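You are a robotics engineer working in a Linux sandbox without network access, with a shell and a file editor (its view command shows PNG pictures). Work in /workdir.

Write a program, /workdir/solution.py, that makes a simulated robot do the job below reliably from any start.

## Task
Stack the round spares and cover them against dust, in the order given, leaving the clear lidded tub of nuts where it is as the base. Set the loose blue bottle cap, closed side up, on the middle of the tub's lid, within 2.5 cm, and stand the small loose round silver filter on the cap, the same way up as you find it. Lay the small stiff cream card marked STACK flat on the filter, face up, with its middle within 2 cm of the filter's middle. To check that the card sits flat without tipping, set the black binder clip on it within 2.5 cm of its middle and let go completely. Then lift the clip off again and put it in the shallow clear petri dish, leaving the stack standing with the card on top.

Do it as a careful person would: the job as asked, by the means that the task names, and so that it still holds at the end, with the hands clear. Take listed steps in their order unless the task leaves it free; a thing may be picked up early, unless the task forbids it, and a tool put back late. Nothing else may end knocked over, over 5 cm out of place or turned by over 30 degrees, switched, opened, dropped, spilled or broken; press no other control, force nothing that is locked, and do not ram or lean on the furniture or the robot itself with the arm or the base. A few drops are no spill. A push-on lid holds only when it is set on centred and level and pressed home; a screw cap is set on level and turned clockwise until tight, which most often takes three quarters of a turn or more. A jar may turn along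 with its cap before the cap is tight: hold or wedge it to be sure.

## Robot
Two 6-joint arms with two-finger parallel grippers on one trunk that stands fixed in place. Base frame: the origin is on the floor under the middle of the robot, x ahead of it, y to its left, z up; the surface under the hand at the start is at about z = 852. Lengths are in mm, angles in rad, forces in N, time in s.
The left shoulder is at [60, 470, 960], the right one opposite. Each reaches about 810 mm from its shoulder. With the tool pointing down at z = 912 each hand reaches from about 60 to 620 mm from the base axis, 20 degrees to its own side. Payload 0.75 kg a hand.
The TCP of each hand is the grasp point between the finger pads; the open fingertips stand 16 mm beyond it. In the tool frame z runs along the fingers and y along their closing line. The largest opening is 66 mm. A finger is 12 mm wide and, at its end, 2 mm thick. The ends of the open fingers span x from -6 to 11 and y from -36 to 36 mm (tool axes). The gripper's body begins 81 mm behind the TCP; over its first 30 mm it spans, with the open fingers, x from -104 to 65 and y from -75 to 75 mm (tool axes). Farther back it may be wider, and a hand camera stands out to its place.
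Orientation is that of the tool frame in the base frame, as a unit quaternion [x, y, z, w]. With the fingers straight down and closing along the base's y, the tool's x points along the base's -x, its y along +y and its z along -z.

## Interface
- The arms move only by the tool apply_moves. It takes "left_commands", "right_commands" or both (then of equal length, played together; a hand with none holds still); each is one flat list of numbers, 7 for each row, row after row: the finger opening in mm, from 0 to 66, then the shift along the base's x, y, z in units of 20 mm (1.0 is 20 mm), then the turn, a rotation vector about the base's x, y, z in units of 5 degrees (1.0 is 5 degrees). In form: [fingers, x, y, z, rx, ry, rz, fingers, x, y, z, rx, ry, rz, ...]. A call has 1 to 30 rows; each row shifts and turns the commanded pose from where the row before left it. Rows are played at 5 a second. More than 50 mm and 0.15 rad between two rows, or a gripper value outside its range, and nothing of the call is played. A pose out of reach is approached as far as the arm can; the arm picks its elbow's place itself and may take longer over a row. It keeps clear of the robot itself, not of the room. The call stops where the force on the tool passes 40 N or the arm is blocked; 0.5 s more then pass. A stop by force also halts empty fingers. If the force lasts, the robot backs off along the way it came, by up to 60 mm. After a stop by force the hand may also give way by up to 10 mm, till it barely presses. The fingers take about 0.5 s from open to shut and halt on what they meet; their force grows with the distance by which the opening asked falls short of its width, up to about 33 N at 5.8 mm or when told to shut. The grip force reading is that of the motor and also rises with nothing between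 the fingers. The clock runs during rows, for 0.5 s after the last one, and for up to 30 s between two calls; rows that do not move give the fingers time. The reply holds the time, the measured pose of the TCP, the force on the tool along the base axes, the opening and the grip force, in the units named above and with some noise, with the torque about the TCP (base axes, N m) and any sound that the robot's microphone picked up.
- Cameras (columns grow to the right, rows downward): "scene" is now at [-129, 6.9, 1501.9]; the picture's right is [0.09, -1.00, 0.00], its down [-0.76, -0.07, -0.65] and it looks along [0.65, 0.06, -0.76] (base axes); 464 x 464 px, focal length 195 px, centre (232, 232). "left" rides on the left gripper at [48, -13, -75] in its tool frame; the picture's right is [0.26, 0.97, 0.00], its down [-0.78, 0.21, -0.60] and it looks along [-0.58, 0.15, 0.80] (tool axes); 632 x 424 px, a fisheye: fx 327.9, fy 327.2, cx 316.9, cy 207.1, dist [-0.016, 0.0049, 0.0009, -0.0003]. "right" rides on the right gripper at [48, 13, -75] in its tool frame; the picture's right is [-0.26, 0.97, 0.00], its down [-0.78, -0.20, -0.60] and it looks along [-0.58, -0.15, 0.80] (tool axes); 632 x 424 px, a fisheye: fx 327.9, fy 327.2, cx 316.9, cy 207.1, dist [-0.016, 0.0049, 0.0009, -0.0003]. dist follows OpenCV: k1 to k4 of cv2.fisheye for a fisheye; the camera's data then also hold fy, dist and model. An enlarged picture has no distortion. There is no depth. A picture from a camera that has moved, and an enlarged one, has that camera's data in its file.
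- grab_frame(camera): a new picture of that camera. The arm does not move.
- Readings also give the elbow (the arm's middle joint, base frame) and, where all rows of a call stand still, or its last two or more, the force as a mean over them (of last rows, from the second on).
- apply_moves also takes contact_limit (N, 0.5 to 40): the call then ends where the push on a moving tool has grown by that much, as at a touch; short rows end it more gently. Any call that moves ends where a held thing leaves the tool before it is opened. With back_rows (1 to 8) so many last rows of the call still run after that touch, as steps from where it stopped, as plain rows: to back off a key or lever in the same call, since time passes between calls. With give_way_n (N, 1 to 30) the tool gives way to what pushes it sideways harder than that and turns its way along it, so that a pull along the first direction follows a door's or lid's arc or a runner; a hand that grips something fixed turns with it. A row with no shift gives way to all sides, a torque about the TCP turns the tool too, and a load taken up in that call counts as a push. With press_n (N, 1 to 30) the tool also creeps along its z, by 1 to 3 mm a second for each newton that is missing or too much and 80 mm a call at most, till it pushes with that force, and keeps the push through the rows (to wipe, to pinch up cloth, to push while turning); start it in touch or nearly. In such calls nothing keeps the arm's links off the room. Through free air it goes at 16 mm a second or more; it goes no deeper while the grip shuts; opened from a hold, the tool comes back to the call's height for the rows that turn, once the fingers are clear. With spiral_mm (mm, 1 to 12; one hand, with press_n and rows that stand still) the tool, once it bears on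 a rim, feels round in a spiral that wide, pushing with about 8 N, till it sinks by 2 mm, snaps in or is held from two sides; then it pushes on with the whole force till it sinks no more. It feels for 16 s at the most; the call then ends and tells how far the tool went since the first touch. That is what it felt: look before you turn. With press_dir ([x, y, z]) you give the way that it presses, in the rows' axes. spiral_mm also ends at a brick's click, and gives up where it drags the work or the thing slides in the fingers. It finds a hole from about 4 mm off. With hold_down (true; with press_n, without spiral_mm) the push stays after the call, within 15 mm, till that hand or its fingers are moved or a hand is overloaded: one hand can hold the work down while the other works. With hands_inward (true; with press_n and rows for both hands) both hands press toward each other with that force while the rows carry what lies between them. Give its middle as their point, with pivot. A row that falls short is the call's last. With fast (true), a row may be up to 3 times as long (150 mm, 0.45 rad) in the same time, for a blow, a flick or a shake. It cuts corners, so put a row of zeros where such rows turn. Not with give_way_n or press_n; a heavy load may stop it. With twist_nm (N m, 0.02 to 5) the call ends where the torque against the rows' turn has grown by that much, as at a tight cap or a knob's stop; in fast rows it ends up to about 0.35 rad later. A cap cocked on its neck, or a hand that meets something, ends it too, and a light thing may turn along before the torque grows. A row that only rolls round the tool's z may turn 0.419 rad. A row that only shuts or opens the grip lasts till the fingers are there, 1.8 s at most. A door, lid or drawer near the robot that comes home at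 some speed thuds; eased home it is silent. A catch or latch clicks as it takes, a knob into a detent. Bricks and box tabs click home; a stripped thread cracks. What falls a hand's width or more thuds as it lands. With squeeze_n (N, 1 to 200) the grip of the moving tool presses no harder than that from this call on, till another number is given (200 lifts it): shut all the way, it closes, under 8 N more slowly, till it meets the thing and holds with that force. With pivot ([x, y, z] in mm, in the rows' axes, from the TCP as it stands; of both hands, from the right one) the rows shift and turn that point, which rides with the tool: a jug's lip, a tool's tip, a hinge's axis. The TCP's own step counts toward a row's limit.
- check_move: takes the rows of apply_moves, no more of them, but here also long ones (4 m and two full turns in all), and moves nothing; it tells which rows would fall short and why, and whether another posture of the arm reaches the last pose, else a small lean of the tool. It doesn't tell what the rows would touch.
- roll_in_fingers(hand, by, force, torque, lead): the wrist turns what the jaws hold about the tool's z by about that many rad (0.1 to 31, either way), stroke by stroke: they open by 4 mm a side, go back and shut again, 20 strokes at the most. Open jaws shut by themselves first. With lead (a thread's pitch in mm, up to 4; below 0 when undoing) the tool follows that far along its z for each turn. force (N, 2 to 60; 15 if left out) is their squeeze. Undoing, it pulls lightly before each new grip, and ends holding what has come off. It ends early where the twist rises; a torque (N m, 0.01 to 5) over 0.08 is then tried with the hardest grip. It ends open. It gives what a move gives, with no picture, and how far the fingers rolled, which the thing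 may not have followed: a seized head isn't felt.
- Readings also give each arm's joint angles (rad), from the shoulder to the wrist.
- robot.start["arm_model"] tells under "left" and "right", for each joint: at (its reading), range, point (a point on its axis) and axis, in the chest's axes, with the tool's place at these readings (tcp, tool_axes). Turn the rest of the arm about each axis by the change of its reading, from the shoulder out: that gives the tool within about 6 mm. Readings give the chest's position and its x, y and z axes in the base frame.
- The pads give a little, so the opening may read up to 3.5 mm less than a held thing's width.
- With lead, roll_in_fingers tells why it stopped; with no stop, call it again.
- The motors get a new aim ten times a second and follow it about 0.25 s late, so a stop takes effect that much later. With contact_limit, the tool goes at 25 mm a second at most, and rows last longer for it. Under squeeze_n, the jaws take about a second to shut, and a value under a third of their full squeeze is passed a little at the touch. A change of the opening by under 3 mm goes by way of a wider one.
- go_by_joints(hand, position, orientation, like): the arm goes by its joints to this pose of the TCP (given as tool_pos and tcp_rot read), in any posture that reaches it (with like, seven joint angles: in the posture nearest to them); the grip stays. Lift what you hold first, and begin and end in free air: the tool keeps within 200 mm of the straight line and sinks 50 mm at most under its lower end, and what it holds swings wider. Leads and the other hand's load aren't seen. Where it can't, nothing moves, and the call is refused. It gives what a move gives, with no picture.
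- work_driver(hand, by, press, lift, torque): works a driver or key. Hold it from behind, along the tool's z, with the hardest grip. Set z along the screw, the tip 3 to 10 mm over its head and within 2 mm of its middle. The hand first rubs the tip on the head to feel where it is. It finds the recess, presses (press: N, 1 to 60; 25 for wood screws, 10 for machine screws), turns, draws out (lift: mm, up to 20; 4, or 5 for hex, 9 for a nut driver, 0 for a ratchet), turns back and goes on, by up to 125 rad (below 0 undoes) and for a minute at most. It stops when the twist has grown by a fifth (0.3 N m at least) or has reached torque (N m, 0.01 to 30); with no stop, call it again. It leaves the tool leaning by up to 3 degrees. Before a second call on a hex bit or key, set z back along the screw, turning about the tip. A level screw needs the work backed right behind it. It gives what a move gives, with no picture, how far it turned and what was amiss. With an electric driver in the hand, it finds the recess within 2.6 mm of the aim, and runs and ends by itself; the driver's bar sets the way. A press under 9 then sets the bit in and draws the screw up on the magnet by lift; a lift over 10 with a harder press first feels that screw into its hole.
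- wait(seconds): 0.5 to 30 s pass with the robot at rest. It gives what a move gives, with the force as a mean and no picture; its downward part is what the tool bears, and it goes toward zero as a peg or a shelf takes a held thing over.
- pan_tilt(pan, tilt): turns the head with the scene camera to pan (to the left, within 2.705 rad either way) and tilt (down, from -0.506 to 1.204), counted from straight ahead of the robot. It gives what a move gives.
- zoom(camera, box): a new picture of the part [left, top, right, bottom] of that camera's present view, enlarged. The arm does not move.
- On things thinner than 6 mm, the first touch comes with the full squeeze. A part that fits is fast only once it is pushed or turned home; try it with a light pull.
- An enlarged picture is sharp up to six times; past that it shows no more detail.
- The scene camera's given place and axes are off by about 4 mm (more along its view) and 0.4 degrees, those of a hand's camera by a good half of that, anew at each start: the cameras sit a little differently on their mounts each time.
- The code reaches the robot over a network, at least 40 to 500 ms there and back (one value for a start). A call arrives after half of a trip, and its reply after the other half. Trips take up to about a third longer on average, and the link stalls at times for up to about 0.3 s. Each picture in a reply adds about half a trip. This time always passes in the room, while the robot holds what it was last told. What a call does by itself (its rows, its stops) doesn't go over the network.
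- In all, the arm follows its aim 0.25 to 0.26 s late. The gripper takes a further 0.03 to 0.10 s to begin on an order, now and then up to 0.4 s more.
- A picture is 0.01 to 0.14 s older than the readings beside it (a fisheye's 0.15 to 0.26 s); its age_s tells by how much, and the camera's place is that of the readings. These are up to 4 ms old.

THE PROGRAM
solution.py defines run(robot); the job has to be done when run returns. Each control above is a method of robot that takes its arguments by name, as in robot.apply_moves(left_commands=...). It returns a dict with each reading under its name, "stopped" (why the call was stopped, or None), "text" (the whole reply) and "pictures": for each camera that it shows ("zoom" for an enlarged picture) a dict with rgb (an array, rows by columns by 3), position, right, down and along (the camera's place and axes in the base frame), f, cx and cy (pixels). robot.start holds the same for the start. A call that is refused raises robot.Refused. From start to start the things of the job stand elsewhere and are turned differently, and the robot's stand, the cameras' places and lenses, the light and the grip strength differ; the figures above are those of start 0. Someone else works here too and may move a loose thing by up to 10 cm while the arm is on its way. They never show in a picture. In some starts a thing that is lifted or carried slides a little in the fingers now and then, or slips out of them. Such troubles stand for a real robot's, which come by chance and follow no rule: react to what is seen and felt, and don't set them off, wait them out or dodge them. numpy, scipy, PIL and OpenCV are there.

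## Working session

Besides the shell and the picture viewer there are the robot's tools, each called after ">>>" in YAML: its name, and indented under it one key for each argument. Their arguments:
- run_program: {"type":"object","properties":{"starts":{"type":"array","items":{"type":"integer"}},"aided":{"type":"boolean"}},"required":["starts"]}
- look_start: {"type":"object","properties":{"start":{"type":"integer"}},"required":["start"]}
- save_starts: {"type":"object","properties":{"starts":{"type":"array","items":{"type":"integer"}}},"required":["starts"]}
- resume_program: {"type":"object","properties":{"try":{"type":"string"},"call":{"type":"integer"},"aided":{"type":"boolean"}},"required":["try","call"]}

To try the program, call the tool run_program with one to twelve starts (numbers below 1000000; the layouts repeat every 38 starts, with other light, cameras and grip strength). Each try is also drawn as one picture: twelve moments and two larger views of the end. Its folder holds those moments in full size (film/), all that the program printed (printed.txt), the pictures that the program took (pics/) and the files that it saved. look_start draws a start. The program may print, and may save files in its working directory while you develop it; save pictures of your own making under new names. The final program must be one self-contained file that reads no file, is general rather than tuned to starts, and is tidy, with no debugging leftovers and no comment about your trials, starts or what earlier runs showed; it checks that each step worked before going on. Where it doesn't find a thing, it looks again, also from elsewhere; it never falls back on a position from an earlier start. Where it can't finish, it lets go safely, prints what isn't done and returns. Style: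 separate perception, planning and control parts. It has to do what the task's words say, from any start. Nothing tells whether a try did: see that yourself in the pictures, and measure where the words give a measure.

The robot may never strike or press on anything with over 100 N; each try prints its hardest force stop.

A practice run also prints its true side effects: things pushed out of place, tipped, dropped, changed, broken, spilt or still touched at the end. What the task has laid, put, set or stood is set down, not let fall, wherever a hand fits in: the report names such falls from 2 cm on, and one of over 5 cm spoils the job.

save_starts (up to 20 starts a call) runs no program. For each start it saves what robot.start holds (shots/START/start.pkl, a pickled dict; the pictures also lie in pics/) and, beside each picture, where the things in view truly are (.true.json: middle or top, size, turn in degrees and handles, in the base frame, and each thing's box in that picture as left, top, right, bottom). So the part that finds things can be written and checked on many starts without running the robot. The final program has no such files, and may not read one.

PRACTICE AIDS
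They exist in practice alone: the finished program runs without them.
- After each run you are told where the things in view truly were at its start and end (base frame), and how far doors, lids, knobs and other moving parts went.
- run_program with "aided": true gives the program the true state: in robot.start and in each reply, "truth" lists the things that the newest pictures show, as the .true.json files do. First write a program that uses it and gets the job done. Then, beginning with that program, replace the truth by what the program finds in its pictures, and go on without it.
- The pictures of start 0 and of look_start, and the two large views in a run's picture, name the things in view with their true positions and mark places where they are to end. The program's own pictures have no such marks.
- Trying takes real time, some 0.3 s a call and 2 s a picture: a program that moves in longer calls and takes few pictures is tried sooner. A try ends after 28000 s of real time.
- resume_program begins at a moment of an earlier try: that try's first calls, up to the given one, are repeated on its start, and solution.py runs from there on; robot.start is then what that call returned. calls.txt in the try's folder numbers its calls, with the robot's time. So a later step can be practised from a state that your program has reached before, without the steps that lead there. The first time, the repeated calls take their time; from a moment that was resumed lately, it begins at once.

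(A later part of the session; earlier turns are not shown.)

```bash
cd /workdir && ls && wc -l src/*.py dev/*.py && cat build.py && cat src/00*.py src/10*.py
```

```text
build.py
dev
mont.py
pics
runs
shots
solution.py
src
src_012
start0
tabulate.py
view
    31 src/00_header.py
   255 src/10_geometry.py
   201 src/20_calibration.py
   341 src/30_shapes.py
    75 src/40_eyes.py
   335 src/50_planning.py
   219 src/60_control.py
   351 src/70_job.py
    99 dev/base.py
    23 dev/err0.py
    16 dev/err1.py
    48 dev/fit.py
    42 dev/fit2.py
    14 dev/fr.py
     9 dev/looks.py
    48 dev/reg.py
    63 dev/reg2.py
  1767 dev/sol.py
     8 dev/t1.py
    16 dev/t10.py
    17 dev/t11.py
     9 dev/t12.py
    11 dev/t13.py
    28 dev/t14.py
    21 dev/t15.py
     9 dev/t16.py
     9 dev/t17.py
    16 dev/t18.py
    15 dev/t19.py
    13 dev/t2.py
    41 dev/t20.py
    10 dev/t21.py
    15 dev/t22.py
    11 dev/t23.py
     9 dev/t24.py
    34 dev/t25.py
     9 dev/t26.py
    20 dev/t27.py
    17 dev/t28.py
    11 dev/t3.py
     6 dev/t4.py
    13 dev/t5.py
     6 dev/t6.py
    19 dev/t7.py
     5 dev/t8.py
    28 dev/t9.py
    43 dev/util.py
     3 dev/x1.py
    34 dev/x2.py
    14 dev/x3.py
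     5 dev/x4.py
    20 dev/x5.py
    50 dev/x_common.py
    40 dev/x_spy.py
  4572 total
import glob,sys
parts=[open(f).read().strip('\n') for f in sorted(glob.glob('/workdir/src/*.py'))]
lib='\n\n\n'.join(parts)+'\n'
open('/workdir/dev/sol.py','w').write(lib)
tail=''.join('\n\n'+open(f).read() for f in sys.argv[1:])
open('/workdir/solution.py','w').write(lib+tail)
compile(lib+tail,'solution.py','exec')
"""Stack a cap, a filter and a card on a tub, test the card with a binder clip, put the clip away.

Lengths are in mm, angles in rad, places in the robot's base frame.  The parts of the file:

  geometry    arm kinematics and camera models
  perception  self-calibration on the bench's pattern; finding and measuring the things
  planning    hand poses and paths that are in reach and clear of the things
  control     moving the soft-jointed arms and the fingers
  job         the steps, each checked before the next
"""
from dataclasses import dataclass, field, replace
from itertools import product, starmap
from typing import Callable, NamedTuple

import cv2
import numpy as np
from scipy.optimize import least_squares
from scipy.spatial.transform import Rotation
from scipy.stats import qmc

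BENCH_Z = 852.0
UP = np.array([0.0, 0.0, 1.0])
SIDES = ("left", "right")


class Trouble(Exception):
    """A step could not be done."""


class Mishap(Trouble):
    """Something went wrong that another attempt may mend."""
# ======================================================================================
# Geometry
# ======================================================================================

UPPER_ARM = np.array([59.55, 0.0, 300.0])
FOREARM = 300.0
WRIST_TO_TCP = 200.0
JOINT_RANGE = np.array([[-3.054, 3.054], [-1.815, 1.221], [0.035, 3.106],
                        [-3.054, 3.054], [-1.832, 2.199], [-3.054, 3.054]])


def about_x(angle):
    c, s = np.cos(angle), np.sin(angle)
    return np.array([[1.0, 0.0, 0.0], [0.0, c, -s], [0.0, s, c]])


def about_y(angle):
    c, s = np.cos(angle), np.sin(angle)
    return np.array([[c, 0.0, s], [0.0, 1.0, 0.0], [-s, 0.0, c]])


def about_z(angle):
    c, s = np.cos(angle), np.sin(angle)
    return np.array([[c, -s, 0.0], [s, c, 0.0], [0.0, 0.0, 1.0]])


def turn_by(vector):
    return cv2.Rodrigues(np.asarray(vector, float))[0]


def turn_of(matrix):
    return Rotation.from_matrix(matrix).as_rotvec()


def norm(vectors):
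    return np.linalg.norm(vectors, axis=-1)


def unit(vectors):
    return vectors / np.maximum(norm(vectors), 1e-9)[..., None]


def wrap(angle, period=2 * np.pi):
    return (angle + period / 2) % period - period / 2


def bearing(vector):
    return np.arctan2(vector[1], vector[0])


@dataclass(frozen=True, eq=False)
class Pose:
    """A frame: its origin and its axes (as columns)."""
    at: np.ndarray
    axes: np.ndarray = field(default_factory=lambda: np.eye(3))

    def __matmul__(self, inner):
        return Pose(self.outward(inner.at), self.axes @ inner.axes)

    def outward(self, points):
        return np.asarray(points) @ self.axes.T + self.at

    def inward(self, points):
        return (np.asarray(points) - self.at) @ self.axes

    def inverse(self):
        return Pose(-self.at @ self.axes, self.axes.T)

    def shifted(self, shift):
        return Pose(self.at + shift, self.axes)

    def nudged(self, change):
        """Shifted by change[:3] and turned about its origin by change[3:] (outer axes)."""
        return Pose(self.at + change[:3], turn_by(change[3:]) @ self.axes)

    def change_to(self, other):
        return np.r_[other.at - self.at, turn_of(other.axes @ self.axes.T)]

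    @property
    def yaw(self):
        return bearing(self.axes[:, 0])

    @property
    def lean(self):
        return np.arccos(np.clip(self.axes[2, 2], -1.0, 1.0))


def level_pose(at, yaw=0.0):
    return Pose(np.array(at, float), about_z(yaw))


def hand_axes(heading, tilt, roll=0.0):
    """Fingers swung from straight down towards `heading` by `tilt`, then rolled."""
    return about_z(heading) @ about_y(np.pi - tilt) @ about_z(roll)


@dataclass(frozen=True, eq=False)
class Kinematics:
    """An arm's geometry; the left arm's roll joints count the other way round (`mirror`)."""
    shoulder: np.ndarray
    mirror: float

    def chain(self, joints):
        """The elbow, the wrist and the pose of the TCP."""
        axes = about_z(self.mirror * joints[0]) @ about_y(joints[1])
        elbow = self.shoulder + axes @ UPPER_ARM
        axes = axes @ about_y(joints[2])
        wrist = elbow + FOREARM * axes[:, 2]
        axes = axes @ about_z(self.mirror * joints[3]) @ about_y(joints[4]) @ about_z(self.mirror * joints[5])
        return elbow, wrist, Pose(wrist + WRIST_TO_TCP * axes[:, 2], axes)

    def forward(self, joints):
        return self.chain(joints)[2]

    def jacobian(self, joints):
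        pose = self.forward(joints)
        return np.array([pose.change_to(self.forward(joints + step)) / 1e-4 for step in 1e-4 * np.eye(6)]).T

    def postures(self, pose, margin=0.1):
        """The elbow-up joint vectors that give this pose, `margin` inside the joints' ranges."""
        upper = norm(UPPER_ARM)
        wrist = pose.at - WRIST_TO_TCP * pose.axes[:, 2] - self.shoulder
        span = norm(wrist)
        if not 100.0 < span < upper + FOREARM:
            return []
        heading, slope = bearing(wrist), np.arctan2(norm(wrist[:2]), wrist[2])
        above = np.arccos((upper ** 2 + span ** 2 - FOREARM ** 2) / (2 * upper * span))
        below = np.arccos((FOREARM ** 2 + span ** 2 - upper ** 2) / (2 * FOREARM * span))
        shoulder = slope - above - np.arctan2(UPPER_ARM[0], UPPER_ARM[2])
        rest = (about_z(heading) @ about_y(slope + below)).T @ pose.axes
        found = []
        for flip in (1.0, -1.0):
            joints = np.array([self.mirror * heading, shoulder, slope + below - shoulder,
                               self.mirror * np.arctan2(flip * rest[1, 2], flip * rest[0, 2]),
                               flip * np.arccos(np.clip(rest[2, 2], -1.0, 1.0)),
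                               self.mirror * np.arctan2(flip * rest[2, 1], -flip * rest[2, 0])])
            if np.all(joints > JOINT_RANGE[:, 0] + margin) and np.all(joints < JOINT_RANGE[:, 1] - margin):
                found.append(joints)
        return found

    def nearest_posture(self, pose, joints):
        found = self.postures(pose, margin=0.03)
        return min(found, key=lambda other: np.abs(other - joints).sum()) if found else None

    def sharpened(self, joints, pose):
        """Coarse joint readings, improved with the finer reading of the tool's pose."""
        weight = np.repeat([1 / 0.1, 1 / 0.0007], 3)
        slope = weight[:, None] * self.jacobian(joints)
        miss = weight * self.forward(joints).change_to(pose)
        return joints + np.linalg.solve(slope.T @ slope + np.eye(6) / 0.0007 ** 2, slope.T @ miss)


NOMINAL = {"left": Kinematics(np.array([60.0, 470.0, 960.0]), -1.0),
           "right": Kinematics(np.array([60.0, -470.0, 960.0]), 1.0)}


def block_surface(*spans, step=16.0):
    ticks = [np.linspace(low, high, int(np.ceil((high - low) / step)) + 1) for low, high in spans]
    points = np.stack(np.meshgrid(*ticks), -1).reshape(-1, 3)
    return points[(points[..., None] == np.array(spans)).any((1, 2))]


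def finger_surface():
    """Points of the finger on the +y side when it is shut."""
    levels, sides = (-76, -55, -40, 16), ((-20, -26, -21, -3), (20, 26, 18, 8), (8, 7, 6, 0), (28, 28, 26, 2))
    points = []
    for z in (16, 10, 2, -8, -18, -29, -40, -48, -55, -66, -76):
        back, front, inner, outer = (np.interp(z, levels, side) for side in sides)
        points += [(x, y, z) for x in (back, (back + front) / 2, front) for y in (inner, outer)]
    return np.array(points)


# The hand, in its own frame
OPEN = 66.0
PINCH = np.array([2.5, 0.0, 12.0])  # where the fingertips meet
TIP = np.array([8.0, 0.0, 16.0])  # the corner of the shut fingertips that is lowest when they slant
FINGER = finger_surface()
PALM = [block_surface((-32, 22), (-76, 76), (-105, -73)), block_surface((-40, 25), (-30, 30), (-200, -105)),
        block_surface((-115, -60), (-26, 26), (-141, -94)), block_surface((41, 65), (-26, 26), (-97, -73))]
ARM_RADIUS = 45.0


def finger_parts(hand, opening):
    finger = FINGER + [0.0, opening / 2, 0.0]
    return [hand.outward(finger), hand.outward(finger * [1.0, -1.0, 1.0])]


def arm_parts(model, joints, opening):
    """Sets of points whose convex hulls hold the fingers, the hand and the forearm."""
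    elbow, wrist, hand = model.chain(joints)
    ball = ARM_RADIUS * np.vstack([np.eye(3), -np.eye(3)])
    return finger_parts(hand, opening) + [hand.outward(part) for part in PALM] + [np.r_[elbow + ball, wrist + ball]]


@dataclass(frozen=True, eq=False)
class View:
    """A picture, the pose of its camera (axes: right, down, along) and its lens."""
    camera: str
    rgb: np.ndarray
    pose: Pose
    focal: np.ndarray
    centre: np.ndarray
    fisheye: np.ndarray = None
    motors: np.ndarray = None
    opening: float = 66.0
    hidden: np.ndarray = None  # the pixels that a hand covers

    @property
    def size(self):
        return np.array(self.rgb.shape[1::-1])

    def project(self, points):
        """Pixel (column, row) of each point; far outside the picture if it lies behind."""
        local = self.pose.inward(points)
        if self.fisheye is None:
            flat = local[..., :2] / np.maximum(local[..., 2:], 1e-3)
        else:
            radius = np.maximum(norm(local[..., :2]), 1e-9)
            angle = np.minimum(np.arctan2(radius, local[..., 2]), 1.6)
            flat = local[..., :2] * (angle * self._stretch(angle) / radius)[..., None]
        return np.clip(self.centre + self.focal * flat, -2e4, 2e4)

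    def rays(self, pixels):
        flat = (np.asarray(pixels, float) - self.centre) / self.focal
        if self.fisheye is not None:
            radius = angle = np.maximum(norm(flat), 1e-9)
            for _ in range(4):
                angle = radius / self._stretch(angle)
            flat = flat * (np.tan(np.minimum(angle, 1.5)) / radius)[..., None]
        return unit(np.concatenate([flat, np.ones_like(flat[..., :1])], -1)) @ self.pose.axes.T

    def on_level(self, pixels, height):
        return meet_level(self.pose.at, self.rays(pixels), height)

    def shows(self, points, border=2.0):
        pixels = self.project(points)
        return np.all((pixels > border) & (pixels < self.size - 1 - border), axis=-1)

    def behind(self, parts, margin):
        """This view, with the pixels marked that these convex parts of the robot hide."""
        hidden = np.zeros(self.rgb.shape[:2], np.uint8)
        for points in parts:
            points = points[self.pose.inward(points)[:, 2] > 8.0]
            if len(points):
                outline = cv2.convexHull(self.project(points).astype(np.int32))
                cv2.fillConvexPoly(hidden, outline, 1)
                cv2.polylines(hidden, [outline], True, 1, 1 + 2 * round(margin * self.focal[0]))
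        return replace(self, hidden=hidden > 0)

    def _stretch(self, angle):
        return 1 + sum(k * angle ** (2 * n + 2) for n, k in enumerate(self.fisheye))


def meet_level(origin, rays, height):
    return origin + rays * ((height - origin[2]) / np.minimum(rays[..., 2:], -1e-3))
```

```bash
cd /workdir && cat src/20*.py
```

```text
# ======================================================================================
# Perception: self-calibration on the bench's mottled pattern
# ======================================================================================

CELL = 2.0
BENCH_AREA = ((200.0, 860.0), (-500.0, 620.0))


def level_grid(area, height, cell):
    xs, ys = (np.arange(low, high, cell) for low, high in area)
    return np.stack([*np.meshgrid(xs, ys, indexing="ij"), np.full((len(xs), len(ys)), height)], -1)


BENCH_GRID = level_grid(BENCH_AREA, BENCH_Z, CELL)


def sample(image, pixels):
    """Values of an image at an array (rows x columns x 2) of sub-pixel places."""
    pixels = pixels.astype(np.float32)
    return cv2.remap(image, pixels[..., 0], pixels[..., 1], cv2.INTER_LINEAR,
                     borderMode=cv2.BORDER_REPLICATE)


def sample_all(image, pixels):
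    """The same for a list of places of any length."""
    rows = pixels.reshape(len(pixels), -1, 2)
    values = np.concatenate([sample(image, part) for part in np.array_split(rows, len(rows) // 30000 + 1)])
    return values.reshape(pixels.shape[:-1] + image.shape[2:])


def blur(image, sigma):
    return cv2.GaussianBlur(image, (0, 0), sigma)


def disc(radius):
    return cv2.getStructuringElement(cv2.MORPH_ELLIPSE, (2 * round(radius) + 1,) * 2)


def grow(mask, pixels):
    return cv2.dilate(mask.astype(np.uint8), disc(pixels)) > 0


def brightness(view):
    return np.log(view.rgb.astype(np.float32).mean(-1) + 4.0)


def bench_pattern(view, grid):
    """The band-passed picture laid on the bench, and where it shows bare bench."""
    pixels = view.project(grid)
    valid = view.shows(grid, 3.0) & (unit(grid - view.pose.at)[..., 2] < -0.3)
    if view.hidden is not None:
        valid &= sample(grow(view.hidden, 6).astype(np.uint8), pixels) == 0
    shade = sample(blur(brightness(view), 0.8), pixels)
    if valid.any():
        odd = np.abs(shade - np.percentile(shade[valid], 30)) > 0.75
        valid &= ~grow(odd & valid, 2)
    weight = valid.astype(np.float32)
    fine, coarse = (blur(shade * weight, s) / (blur(weight, s) + 1e-4) for s in (1.0, 8.0))
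    return np.clip(fine - coarse, -0.3, 0.3) * weight, valid


def bench_map(tiles):
    """One pattern of the whole bench from the scene camera's enlarged tiles."""
    total, weights = 0.0, 1e-6
    for tile in tiles:
        pattern, valid = bench_pattern(tile, BENCH_GRID)
        weight = np.minimum(cv2.distanceTransform(valid.astype(np.uint8), cv2.DIST_L2, 3), 20.0)
        total, weights = total + pattern * weight, weights + weight
    return (total / weights).astype(np.float32)


def peak_offset(before, peak, after):
    return 0.5 * (before - after) / np.minimum(before - 2 * peak + after, -1e-9)


def match_patterns(pattern, valid, reference, reach, half=9):
    """Grid cells of `pattern` and the cells of `reference` that show the same spot."""
    reference = np.pad(reference, reach)
    stride = 5 if reach < 20 else 8
    filled = cv2.blur(valid.astype(np.float32), (2 * half + 1,) * 2, borderType=cv2.BORDER_CONSTANT)
    pairs = []
    for i, j in stride * np.argwhere(filled[::stride, ::stride] > 0.85):
        patch = pattern[max(i - half, 0):i + half + 1, max(j - half, 0):j + half + 1]
        if patch.shape != (2 * half + 1,) * 2 or patch.std() < 0.008:
            continue
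        window = reference[i - half:i + half + 2 * reach + 1, j - half:j + half + 2 * reach + 1]
        score = cv2.matchTemplate(window, patch, cv2.TM_CCOEFF_NORMED)
        a, b = np.unravel_index(score.argmax(), score.shape)
        if score[a, b] > 0.65 and 0 < min(a, b) and max(a, b) < 2 * reach:
            pairs.append([i, j, i + a - reach + peak_offset(*score[a - 1:a + 2, b]),
                          j + b - reach + peak_offset(*score[a, b - 1:b + 2])])
    if len(pairs) < 25:
        return None
    pairs = np.array(pairs, np.float32)
    agree = cv2.findHomography(pairs[:, :2].copy(), pairs[:, 2:].copy(), cv2.RANSAC,
                               0.7 if reach < 5 else 2.0)[1]
    if agree is None or agree.sum() < max(25, 0.3 * len(pairs)):
        return None
    return pairs[agree.ravel() > 0]


class Calibration:
    """Joint offsets, camera mounts, arm bases and bench height that make all cameras agree."""

    ARM_SPREAD = np.r_[0.03, 0.015, 0.015, 0.06, 0.06, 0.06, [2.5] * 3, [0.004] * 3, 15.0, 15.0, 3.0]
    SPREAD = np.r_[ARM_SPREAD, ARM_SPREAD, [5.0] * 3, [0.007] * 3, 1.0]
    PART = {"left": slice(0, 15), "right": slice(15, 30), "scene": slice(30, 36)}

    def __init__(self, mounts):
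        self.mounts = mounts
        self.errors = np.zeros(len(self.SPREAD))
        self.scene_pose = None
        self.reference = None
        self.sightings = {}
        self.matched = np.zeros(BENCH_GRID.shape[:2], np.float32)

    def set_map(self, tiles):
        self.scene_pose = tiles[0].pose
        self.reference = bench_map(tiles)

    @property
    def bench(self):
        return BENCH_Z + self.errors[-1]

    def offsets(self, side):
        return self.errors[self.PART[side]][:6]

    def kinematics(self, side):
        return replace(NOMINAL[side], shoulder=NOMINAL[side].shoulder + self.errors[self.PART[side]][12:])

    def hand(self, view):
        return self.kinematics(view.camera).forward(view.motors + self.offsets(view.camera))

    def corrected(self, view):
        view = replace(view, pose=self._camera(view.camera, view.motors, self.errors))
        return view if view.camera == "scene" else view.behind(finger_parts(self.hand(view), view.opening), 0.015)

    def learn(self, view, reaches):
        """Match a hand camera's picture to the map, ever more narrowly; tell if that worked."""
        before = self.errors
        for reach in reaches:
            sighting = self._sight(self.corrected(view), reach)
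            if sighting is None:
                self.sightings.pop(view, None)
                self.errors = before
                return False
            self.sightings[view] = sighting
            self._solve()
        return True

    def bare_spots(self):
        """Spots round which the cameras have seen the bench's own pattern and nothing on it."""
        bare = cv2.boxFilter(self.matched, -1, (25, 25), normalize=False) >= 21
        return self._spots(unit(self.scene_pose.inward(BENCH_GRID[::15, ::15][bare[::15, ::15]])), self.errors)

    def misfit(self, side):
        """The angle by which this hand's pictures typically still disagree with the map."""
        misses = [norm(self._miss(view, self.errors)) for view in self.sightings if view.camera == side]
        return np.median(np.concatenate(misses)) if misses else np.inf

    def _camera(self, camera, motors, errors):
        part = errors[self.PART[camera]]
        if camera == "scene":
            return self.scene_pose.nudged(part)
        hand = NOMINAL[camera].forward(motors + part[:6]).shifted(part[12:])
        return hand @ self.mounts[camera].nudged(part[6:12])

    def _spots(self, scene_rays, errors):
        scene = self._camera("scene", None, errors)
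        return meet_level(scene.at, scene_rays @ scene.axes.T, BENCH_Z + errors[-1])

    def _sight(self, view, reach):
        """Rays of the hand camera and of the scene camera to the same spots, in their own axes."""
        def scene_rays(cells):
            spots = BENCH_GRID[0, 0] + CELL * np.concatenate([cells, 0 * cells[..., :1]], -1)
            return unit(self.scene_pose.inward(spots))

        grid = self._spots(unit(self.scene_pose.inward(BENCH_GRID)), self.errors)
        pairs = match_patterns(*bench_pattern(view, grid), self.reference, reach)
        if pairs is None:
            return None
        if reach < 5:
            self.matched[tuple(pairs[:, :2].astype(int).T)] = 1.0
        pairs = pairs[np.linspace(0, len(pairs) - 1, min(len(pairs), 120)).astype(int)].astype(float)
        own = unit(view.pose.inward(self._spots(scene_rays(pairs[:, :2]), self.errors)))
        return own, scene_rays(pairs[:, 2:])

    def _miss(self, view, errors):
        own, scene_rays = self.sightings[view]
        camera = self._camera(view.camera, view.motors, errors)
        return unit(camera.inward(self._spots(scene_rays, errors))) - own

    def _solve(self):
        def misses(scaled):
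            errors = scaled * self.SPREAD
            rays = np.concatenate([self._miss(view, errors) for view in self.sightings])
            rays = rays / (1 + (norm(rays)[:, None] / 0.004) ** 2) ** 0.25
            return np.r_[rays.ravel() / 0.004, scaled]

        self.errors = least_squares(misses, self.errors / self.SPREAD, method="lm",
                                    xtol=1e-4, ftol=1e-5).x * self.SPREAD
```

```bash
cd /workdir && cat src/30*.py
```

```text
# ======================================================================================
# Perception: the things' shapes, and how they are matched to pictures
# ======================================================================================
# An edge is a row of 13 numbers: a point, the edge's direction there, the outward normals
# of the two faces that meet in it, and 1 if it shows only where it is part of the outline.


def edge_rows(points, directions, face, other_face, outline_only=False):
    parts = np.broadcast_arrays(points, unit(directions), face, other_face)
    return np.column_stack([*parts, np.full(len(points), float(outline_only))])


def spokes(count, start=0.0):
    angles = (np.arange(count) + start) * 2 * np.pi / count
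    return np.column_stack([np.cos(angles), np.sin(angles), np.zeros(count)])


def rim(radius, height, facing=0.0, count=48):
    """A level circle: the top (1) or bottom (-1) edge of a cylinder, or (0) one seen from all sides."""
    outward = spokes(count)
    faces = (facing * UP, outward) if facing else (UP, -UP)
    return edge_rows(radius * outward + height * UP, np.cross(UP, outward), *faces)


def flank(radii, heights, count=5):
    """The two straight lines that bound a cylinder or cone in a picture."""
    direction = (radii[1] - radii[0]) * spokes(48) + (heights[1] - heights[0]) * UP
    return np.vstack([edge_rows(radii[0] * spokes(48) + heights[0] * UP + share * direction, direction,
                                spokes(48, -0.5), spokes(48, 0.5), True)
                      for share in (np.arange(count) + 0.5) / count])


def line(corners, step, faces=(UP, -UP), outline_only=False):
    rows = []
    for start, end in zip(np.array(corners[:-1], float), np.array(corners[1:], float)):
        count = max(1, round(norm(end - start) / step))
        shares = (np.arange(count)[:, None] + 0.5) / count
        rows.append(edge_rows(start + shares * (end - start), end - start, *np.array(faces, float), outline_only))
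    return np.vstack(rows)


def rectangle(length, width, height, step):
    return line([(length, width, height), (-length, width, height), (-length, -width, height),
                 (length, -width, height), (length, width, height)], step)


def block_outline(length, width, height):
    rows = []
    for outward in spokes(4):
        along = np.cross(UP, outward)
        ends = [(outward + sign * along) * [length, width, 0.0] for sign in (-1.0, 1.0)]
        rows += [line([end + height * UP for end in ends], 8.0, (UP, outward), True),
                 line(ends, 8.0, (-UP, outward), True),
                 line([ends[1], ends[1] + height * UP], 8.0, (outward, along), True)]
    return np.vstack(rows)


def mirrored(edges):
    return np.vstack([edges, edges * np.r_[[1.0, -1.0, 1.0] * 4, 1.0]])


def clip_edges():
    """The clip on its side: x runs from its mouth through its spine (the origin) to its handles."""
    top, side, back = (-0.45, 0.0, 0.9), (0.0, 1.0, 0.0), (1.0, 0.0, 0.0)
    mouth, shoulder, heel = (-19.4, 12.7, 2.0), (0.0, 12.7, 11.3), (0.0, 12.7, 1.6)
    return mirrored(np.vstack([
        line([(-19.4, 0.0, 2.0), mouth, shoulder, (0.0, 0.0, 11.3)], 2.5),
        line([mouth, heel], 3.0, (side, side)),
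        line([heel, shoulder], 3.0, (side, back)),
        line([(-14.6, 8.0, 6.4), (4.0, 5.0, 14.7), (19.2, 7.8, 22.2), (19.2, 0.0, 22.2)], 2.5, (top, back)),
        line([(6.0, 5.3, 2.2), (19.1, 7.7, 2.2), (19.1, 0.0, 2.2)], 3.0)]))


@dataclass(frozen=True, eq=False)
class Shape:
    """A thing as it stands: the origin is in the middle of its underside."""
    name: str
    radius: float
    height: float
    edges: np.ndarray = None
    colours: Callable = None
    tone: Callable = None
    half: tuple = None  # half its length and width, unless it is round
    wall: float = 0.0  # of a hollow thing
    symmetry: float = 0.0  # the turn after which it looks the same; 0 for round things
    detail: float = 0.25  # the finest edge detail that is worth looking at
    step: float = 2.5  # of the grid on which it is searched

    def bounds(self, margin=0.0):
        side = self.radius + margin
        return np.array([[x, y, z] for x in (-side, side) for y in (-side, side) for z in (0.0, self.height)])

    def distance(self, points):
        """How far each point (given in the thing's frame) is outside it."""
        if self.half is None:
            beside = norm(points[..., :2]) - self.radius
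        else:
            over = np.abs(points[..., :2]) - self.half
            beside = norm(np.maximum(over, 0.0)) + np.minimum(over.max(-1), 0.0)
        if self.wall:
            beside = np.maximum(beside, -beside - self.wall)
        above = np.abs(points[..., 2] - self.height / 2) - self.height / 2
        return np.hypot(np.maximum(beside, 0.0), np.maximum(above, 0.0)) + np.minimum(np.maximum(beside, above), 0.0)

    def standing(self, play):
        """How far the six coordinates may be off when it stands level at a known height."""
        return np.array([play, play, 0.0, 0.0, 0.0, play / self.radius * (self.symmetry > 0)])

    def seen(self, eyes):
        """Which edges face each eye (given in the thing's frame)."""
        points, facing = self.edges[:, :3], []
        for normals in (self.edges[:, 6:9], self.edges[:, 9:12]):
            facing.append(eyes @ normals.T > (points * normals).sum(1))
        return np.where(self.edges[:, 12] > 0, facing[0] ^ facing[1], facing[0] | facing[1])


# Colour tests: rings of log colours on the thing and round it, both relative to the bench.
def typical(ring):
    return np.median(ring, axis=-2)


def shade_of(ring):
    return typical(ring).mean(-1)


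def is_blue(on, _):
    red, green, blue = typical(on).T
    return (blue - green > 0.2) & (green > red)


def is_bright(on, _):
    return shade_of(on) > 0.45


def is_pale(on, around):
    return is_bright(on, around) & (np.ptp(typical(on), axis=-1) < 0.4)


def is_plain_pale(on, around):
    return is_pale(on, around) & (np.ptp(on[..., 2] - on[..., 0], axis=-1) < 0.2)


def is_pale_spot(on, around):
    return is_pale(on, around) & (shade_of(on) - shade_of(around) > 0.35)


def is_dark(on, _):
    return (shade_of(on) < 0.9) & (np.ptp(typical(on), axis=-1) < 0.3)


def is_on_dark(on, around):
    return is_dark(on, around) & (shade_of(around) < 0.8)


# Tones: what is kept of a picture (with `scale` pixels to the mm) when its edges are taken.
def without_print(image, scale):
    """Brightness with fine dark print wiped out, and how yellow each spot is."""
    yellow = cv2.medianBlur(image[..., :2].min(-1) - image[..., 2], 5)
    return np.dstack([cv2.morphologyEx(image.mean(-1), cv2.MORPH_CLOSE, disc(1.5 * scale)), 3.0 * yellow])


def silhouette(image, scale):
    """All that is much brighter than the bench, in one even shade."""
    shade = np.minimum(image.max(-1), 2.2 * np.percentile(image.max(-1), 25))
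    return np.dstack([cv2.morphologyEx(shade, cv2.MORPH_CLOSE, disc(2.5 * scale))] * 2)


TUB = Shape("tub", 60.5, 122.0, np.vstack([rim(60.5, 122.0, 1, 72), flank((48.0, 57.0), (0.0, 108.0), 10),
                                           rim(48.0, 0.0, -1)]), is_pale, detail=0.5, step=5.0)
CAP = Shape("cap", 23.5, 26.0, np.vstack([rim(23.3, 25.7, 1), flank((23.5, 23.5), (0.0, 25.0)),
                                          rim(23.5, 0.0, -1)]), is_blue)
FILTER = Shape("filter", 18.5, 22.0, np.vstack([rim(18.3, 14.4, 1), flank((18.5, 18.5), (6.8, 14.3), 3),
                                                rim(18.4, 6.8, -1), rim(14.7, 14.6, 0, 24)]), is_pale_spot)
CARD = Shape("card", 74.0, 0.4, rectangle(63.5, 38.0, 0.2, 4.0), is_plain_pale, without_print,
             half=(63.5, 38.0), symmetry=np.pi, step=4.0)
BOX = Shape("glove box", 124.0, 66.0, block_outline(107.5, 61.0, 66.0), is_bright, silhouette,
            half=(107.5, 61.0), symmetry=np.pi, detail=0.8, step=6.0)
CLIP = Shape("clip", 23.0, 23.0, clip_edges(), is_dark, half=(20.0, 13.0), symmetry=2 * np.pi, detail=0.5, step=1.8)
DISH = Shape("dish", 44.0, 14.0, np.vstack([rim(43.5, 14.0, 0, 64), rim(43.5, 1.0)]), is_on_dark,
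             wall=4.0, detail=0.7, step=3.0)


def shares(support, seen, normals):
    """The mean support of the edges that are seen, for each of four directions in the picture."""
    weights = (normals @ spokes(8)[:4, :2].T) ** 2
    return (support * seen) @ weights / (seen @ weights + 4.0)


def balanced(share):
    """One figure from the four shares, which is high only if all of them are."""
    return (share.min(-1) + share.mean(-1)) / 2


class EdgeImage:
    """The direction and strength of a picture's edges, at the scale that suits one thing."""

    def __init__(self, view, shape, place):
        self.view, self.shape = view, shape
        self.scale = view.focal[0] / norm(place - view.pose.at)
        self.grain = max(0.8, shape.detail * self.scale)
        image = view.rgb.astype(np.float32)
        if shape.tone:
            image = shape.tone(image, self.scale)
        image = blur(image, 0.7 * self.grain)
        across, down = (cv2.Sobel(image, cv2.CV_32F, *order) for order in ((1, 0), (0, 1)))
        tensor = blur(np.dstack([(across ** 2 - down ** 2).sum(-1), 2 * (across * down).sum(-1),
                                 (across ** 2 + down ** 2).sum(-1)]), self.grain)
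        self.tensor = tensor / (6.0 * np.median(tensor[..., 2]) + 1.0)
        self.visible = np.ones(image.shape[:2], np.uint8) if view.hidden is None else (~view.hidden).astype(np.uint8)
        self.visible[:2] = self.visible[-2:] = self.visible[:, :2] = self.visible[:, -2:] = 0

    def busyness(self, places):
        """How much detail there is round each place."""
        detail = blur(self.tensor[..., 2] / (self.tensor[..., 2] + 1.0) * self.visible, 7.0 * self.scale)
        return sample_all(detail, self.view.project(places + self.shape.height / 3 * UP))

    def agreement(self, yaws, places):
        """For each yaw and place, how much of the shape's edges the picture bears out."""
        view, shape = self.view, self.shape
        directions = self._directions(0.4 * shape.step)
        block = max(view.focal[0] / self.scale / 30.0, 5.0 * shape.step)
        blocks = np.unique(places // block, axis=0, return_inverse=True)[1].ravel()
        scores = np.zeros((len(yaws), len(places)))
        for members in (blocks == number for number in range(blocks.max() + 1)):
            middle, rise = places[members].mean(0), shape.height / 2 * UP
            shifts = view.project(places[members] + rise) - view.project(middle + rise)
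            for row, yaw in enumerate(yaws):
                _, pixels, normals = self._laid(level_pose(middle, yaw))
                scores[row, members] = self._score(directions, pixels + shifts[:, None], normals)
        return scores

    def support(self, leeway, amounts):
        """The same for each of these poses within a leeway, and the pixels of the shape's edges there."""
        points, _, normals = self._laid(leeway.pose)
        pixels = self.view.project(leeway.points_for(amounts, points))
        return self._score(self._directions(0.6), pixels, normals), pixels

    def trace(self, pose, reach):
        """The thing's points in view, the nearest fitting edge for each, its normal and a weight."""
        points, pixels, normals = self._laid(pose)
        shown = sample(self.visible, pixels[None])[0] > 0
        points, pixels, normals = points[shown], pixels[shown], normals[shown]
        if not shown.any():
            return points, pixels, normals, np.zeros(0)
        steps = np.linspace(-1.0, 1.0, 31)
        reach = max(reach * self.scale, 2.5 * self.grain)
        spots = pixels[:, None] + reach * steps[:, None] * normals[:, None]
        strength = np.sqrt(np.maximum(self._along(sample(self.tensor, spots), normals[:, None]), 0.0))
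        peaks = (strength[:, 1:-1] >= strength[:, :-2]) & (strength[:, 1:-1] >= strength[:, 2:])
        merit = peaks * np.sqrt(strength[:, 1:-1]) * np.exp(-1.5 * steps[1:-1] ** 2)
        best, rows = merit.argmax(1) + 1, np.arange(len(points))
        before, peak, after = (strength[rows, best + k] for k in (-1, 0, 1))
        offsets = reach * (steps[best] + np.clip(peak_offset(before, peak, after), -0.5, 0.5) / 15.0)
        weights = (merit.max(1) > 0) * peak ** 2 / (peak ** 2 + 1.0)
        return points, pixels + offsets[:, None] * normals, normals, weights

    def _directions(self, softness):
        return blur(self.tensor[..., :2] / (self.tensor[..., 2:] + 1.0), max(0.5, softness * self.scale))

    def _score(self, directions, pixels, normals):
        return balanced(shares(self._along(sample(directions, pixels), normals), sample(self.visible, pixels), normals))

    def _laid(self, pose):
        """The points of the edges that face the camera, their pixels, and the edges' normals there."""
        edges = self.shape.edges[self.shape.seen(pose.inward(self.view.pose.at))]
        pixels = self.view.project(pose.outward(edges[:, :3]))
        along = unit(self.view.project(pose.outward(edges[:, :3] + 0.5 * edges[:, 3:6])) - pixels)
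        return edges[:, :3], pixels, along[:, ::-1] * [1.0, -1.0]

    @staticmethod
    def _along(tensor, normals):
        across, down = normals[..., 0], normals[..., 1]
        return tensor[..., 0] * (across ** 2 - down ** 2) + tensor[..., 1] * 2 * across * down


class Fit(NamedTuple):
    pose: Pose
    quality: float  # the share of the shape's edges that the picture bears out


class Leeway:
    """The poses that a thing may have: near `pose`, shifted along and turned about the axes of `pivot`.

    `spread` tells how far each of these six coordinates is likely to be off; 0 fixes it."""

    def __init__(self, pose, spread, pivot=None):
        self.pose, self.pivot = pose, pivot or Pose(pose.at)
        self.steps = np.diag(np.array(spread, float))[np.array(spread) > 0]

    def pose_for(self, amounts):
        change = amounts @ self.steps
        return self.pivot @ Pose(change[:3], turn_by(change[3:])) @ self.pivot.inverse() @ self.pose

    def points_for(self, amounts, points):
        """Where the thing's points are for each row of amounts."""
        changes, points = amounts @ self.steps, self.pivot.inward(self.pose.outward(points))
        turns = Rotation.from_rotvec(changes[:, 3:]).as_matrix()
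        return self.pivot.outward(points @ turns.transpose(0, 2, 1) + changes[:, None, :3])


def refine(image, leeway, reaches, amounts=None):
    """The pose that fits the picture's edges, each looked for within ever smaller reaches."""
    def misses(amounts):
        return ((image.view.project(leeway.pose_for(amounts).outward(points)) - found) * normals).sum(1) / image.grain

    def costs(amounts):
        miss = misses(amounts)
        return np.r_[np.sign(miss) * np.sqrt(weights * np.log1p(miss ** 2)), amounts]

    amounts = np.zeros(len(leeway.steps)) if amounts is None else amounts
    for reach in reaches:
        points, found, normals, weights = image.trace(leeway.pose_for(amounts), reach)
        amounts = least_squares(costs, amounts, method="lm", xtol=1e-4, ftol=1e-4).x
    support = weights * (np.abs(misses(amounts)) < 1.3)
    return Fit(leeway.pose_for(amounts), balanced(shares(support, support >= 0, normals))), norm(amounts)


def best_fit(image, leeway, tries=4):
    """The best pose anywhere within the leeway."""
    amounts = 2.2 * (2.0 * qmc.Halton(len(leeway.steps), seed=0).random(2000) - 1.0)
    scores, pixels = image.support(leeway, amounts)
    starts = [None]
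    for _ in range(tries):
        best = np.argmax(scores - 0.004 * (amounts ** 2).sum(1))
        starts.append(amounts[best])
        scores[norm(pixels - pixels[best]).mean(1) < 1.2 * image.scale] = -1.0
    fits = [refine(image, leeway, (1.5, 0.8, 0.5), start) for start in starts]
    return max(fits, key=lambda pair: pair[0].quality - 0.01 * pair[1] ** 2)[0]


def colour_fits(view, shape, places):
    """At which places the picture's colours would suit the thing."""
    image = np.log(view.rgb.astype(np.float32) + 4.0)
    shade = image.mean(-1)
    bench = np.median(image[np.abs(shade - np.percentile(shade, 25)) < 0.15], axis=0)
    scale = view.focal[0] / np.median(norm(places - view.pose.at))
    image = blur(image - bench, max(1.0, 2.0 * scale))
    middle = places + min(shape.height, shape.edges[:, 2].max()) * UP
    rings = [sample_all(image, view.project(middle[:, None] + radius * spokes(count)))
             for radius, count in ((0.42 * shape.radius, 11), (1.5 * shape.radius + 5.0, 5))]
    return shape.colours(*rings) & view.shows(middle, 0.5 * shape.radius * scale)
```

```bash
cd /workdir && cat src/40*.py
```

```text
# ======================================================================================
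# Perception: looking for the things and measuring them
# ======================================================================================

SEARCH_AREA = ((220.0, 780.0), (-400.0, 520.0))
TILE_MIDDLES = np.array([(x, y, BENCH_Z) for x, ys in ((360, (420, 220, 20, -180, -380)), (610, (420, 180, -60, -300)))
                         for y in ys])
CONVINCING = {TUB: 0.45, CAP: 0.38, FILTER: 0.45, CARD: 0.53, BOX: 0.26, CLIP: 0.38, DISH: 0.34}
PRESENT = 0.32  # the least quality of a fit from close by that bears out a thing's expected place
LID_RIM, TOOLBOX_HEIGHT = 133.0, 185.0


def candidates(view, shape, places, count=4):
    """The likeliest poses, well apart, of a thing that stands at one of these places."""
    places = places[colour_fits(view, shape, places)] if len(places) else places
    if not len(places):
        return []
    image = EdgeImage(view, shape, np.median(places, axis=0))
    if shape is CLIP:
        busyness = image.busyness(places)
        places = places[busyness >= min(0.28, busyness.max())]
    yaws = np.arange(0.0, max(shape.symmetry, 0.01), 1.5 * shape.step / shape.radius)
    scores = image.agreement(yaws, places)
    found = []
    for _ in range(count):
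        turn, place = np.unravel_index(scores.argmax(), scores.shape)
        if scores[turn, place] < 0.05:
            break
        leeway = Leeway(level_pose(places[place], yaws[turn]), shape.standing(1.5 * shape.step))
        fit = refine(image, leeway, (shape.step, 0.5 * shape.step, 0.5))[0]
        found.append(Fit(fit.pose, 0.6 * fit.quality + 0.4 * scores[turn, place]))
        scores[np.ix_(np.abs(wrap(yaws - yaws[turn])) < 0.6, norm(places - places[place]) < 12.0)] = 0.0
    return found


def search(shape, views, places):
    """The poses at which the thing seems to stand, each place judged in the picture that holds it best."""
    middles = places + shape.height / 2 * UP
    best = np.argmin([np.abs(view.project(middles) - view.size / 2).max(-1) for view in views], axis=0)
    return [fit for number, view in enumerate(views)
            for fit in candidates(view, shape, places[(best == number) & view.shows(middles)])]


def find_toolbox(view, bench):
    """A block that holds the toolbox, by its yellow lid, and the block's pose; None if none is in view."""
    red, green, blue = view.rgb.astype(float).transpose(2, 0, 1)
    yellow = ((red > 2.0 * blue + 25.0) & (green > 1.5 * blue + 10.0) & (red > green)).astype(np.uint8)
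    count, labels, sizes, _ = cv2.connectedComponentsWithStats(cv2.morphologyEx(yellow, cv2.MORPH_OPEN, disc(2)))
    if count < 2 or sizes[1:, cv2.CC_STAT_AREA].max() < 400:
        return None
    lid = view.on_level(np.argwhere(labels == 1 + sizes[1:, cv2.CC_STAT_AREA].argmax())[:, ::-1], bench + LID_RIM)
    low, high = lid.min(0)[:2], lid.max(0)[:2]
    return (Shape("toolbox", norm(high - low) / 2, TOOLBOX_HEIGHT, half=tuple((high - low) / 2)),
            level_pose(np.r_[(low + high) / 2, bench]))


def is_same(shape, pose, other):
    return norm(pose.at - other.at) < 8.0 and abs(wrap(pose.yaw - other.yaw, shape.symmetry or 0.1)) < 0.3


class Eyes:
    """Takes the pictures and measures things in them."""

    def __init__(self, link):
        self.link = link

    def tile(self, camera, middle, reach=110.0):
        return self.link.close_up(camera, middle + reach * spokes(8))

    def close_up(self, camera, shape, pose):
        return self.link.close_up(camera, pose.outward(shape.bounds(10.0)))

    def measure(self, camera, shape, leeway):
        """The thing's pose in a new picture, given that it is within this leeway."""
        return best_fit(EdgeImage(self.close_up(camera, shape, leeway.pose), shape, leeway.pose.at), leeway)
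```

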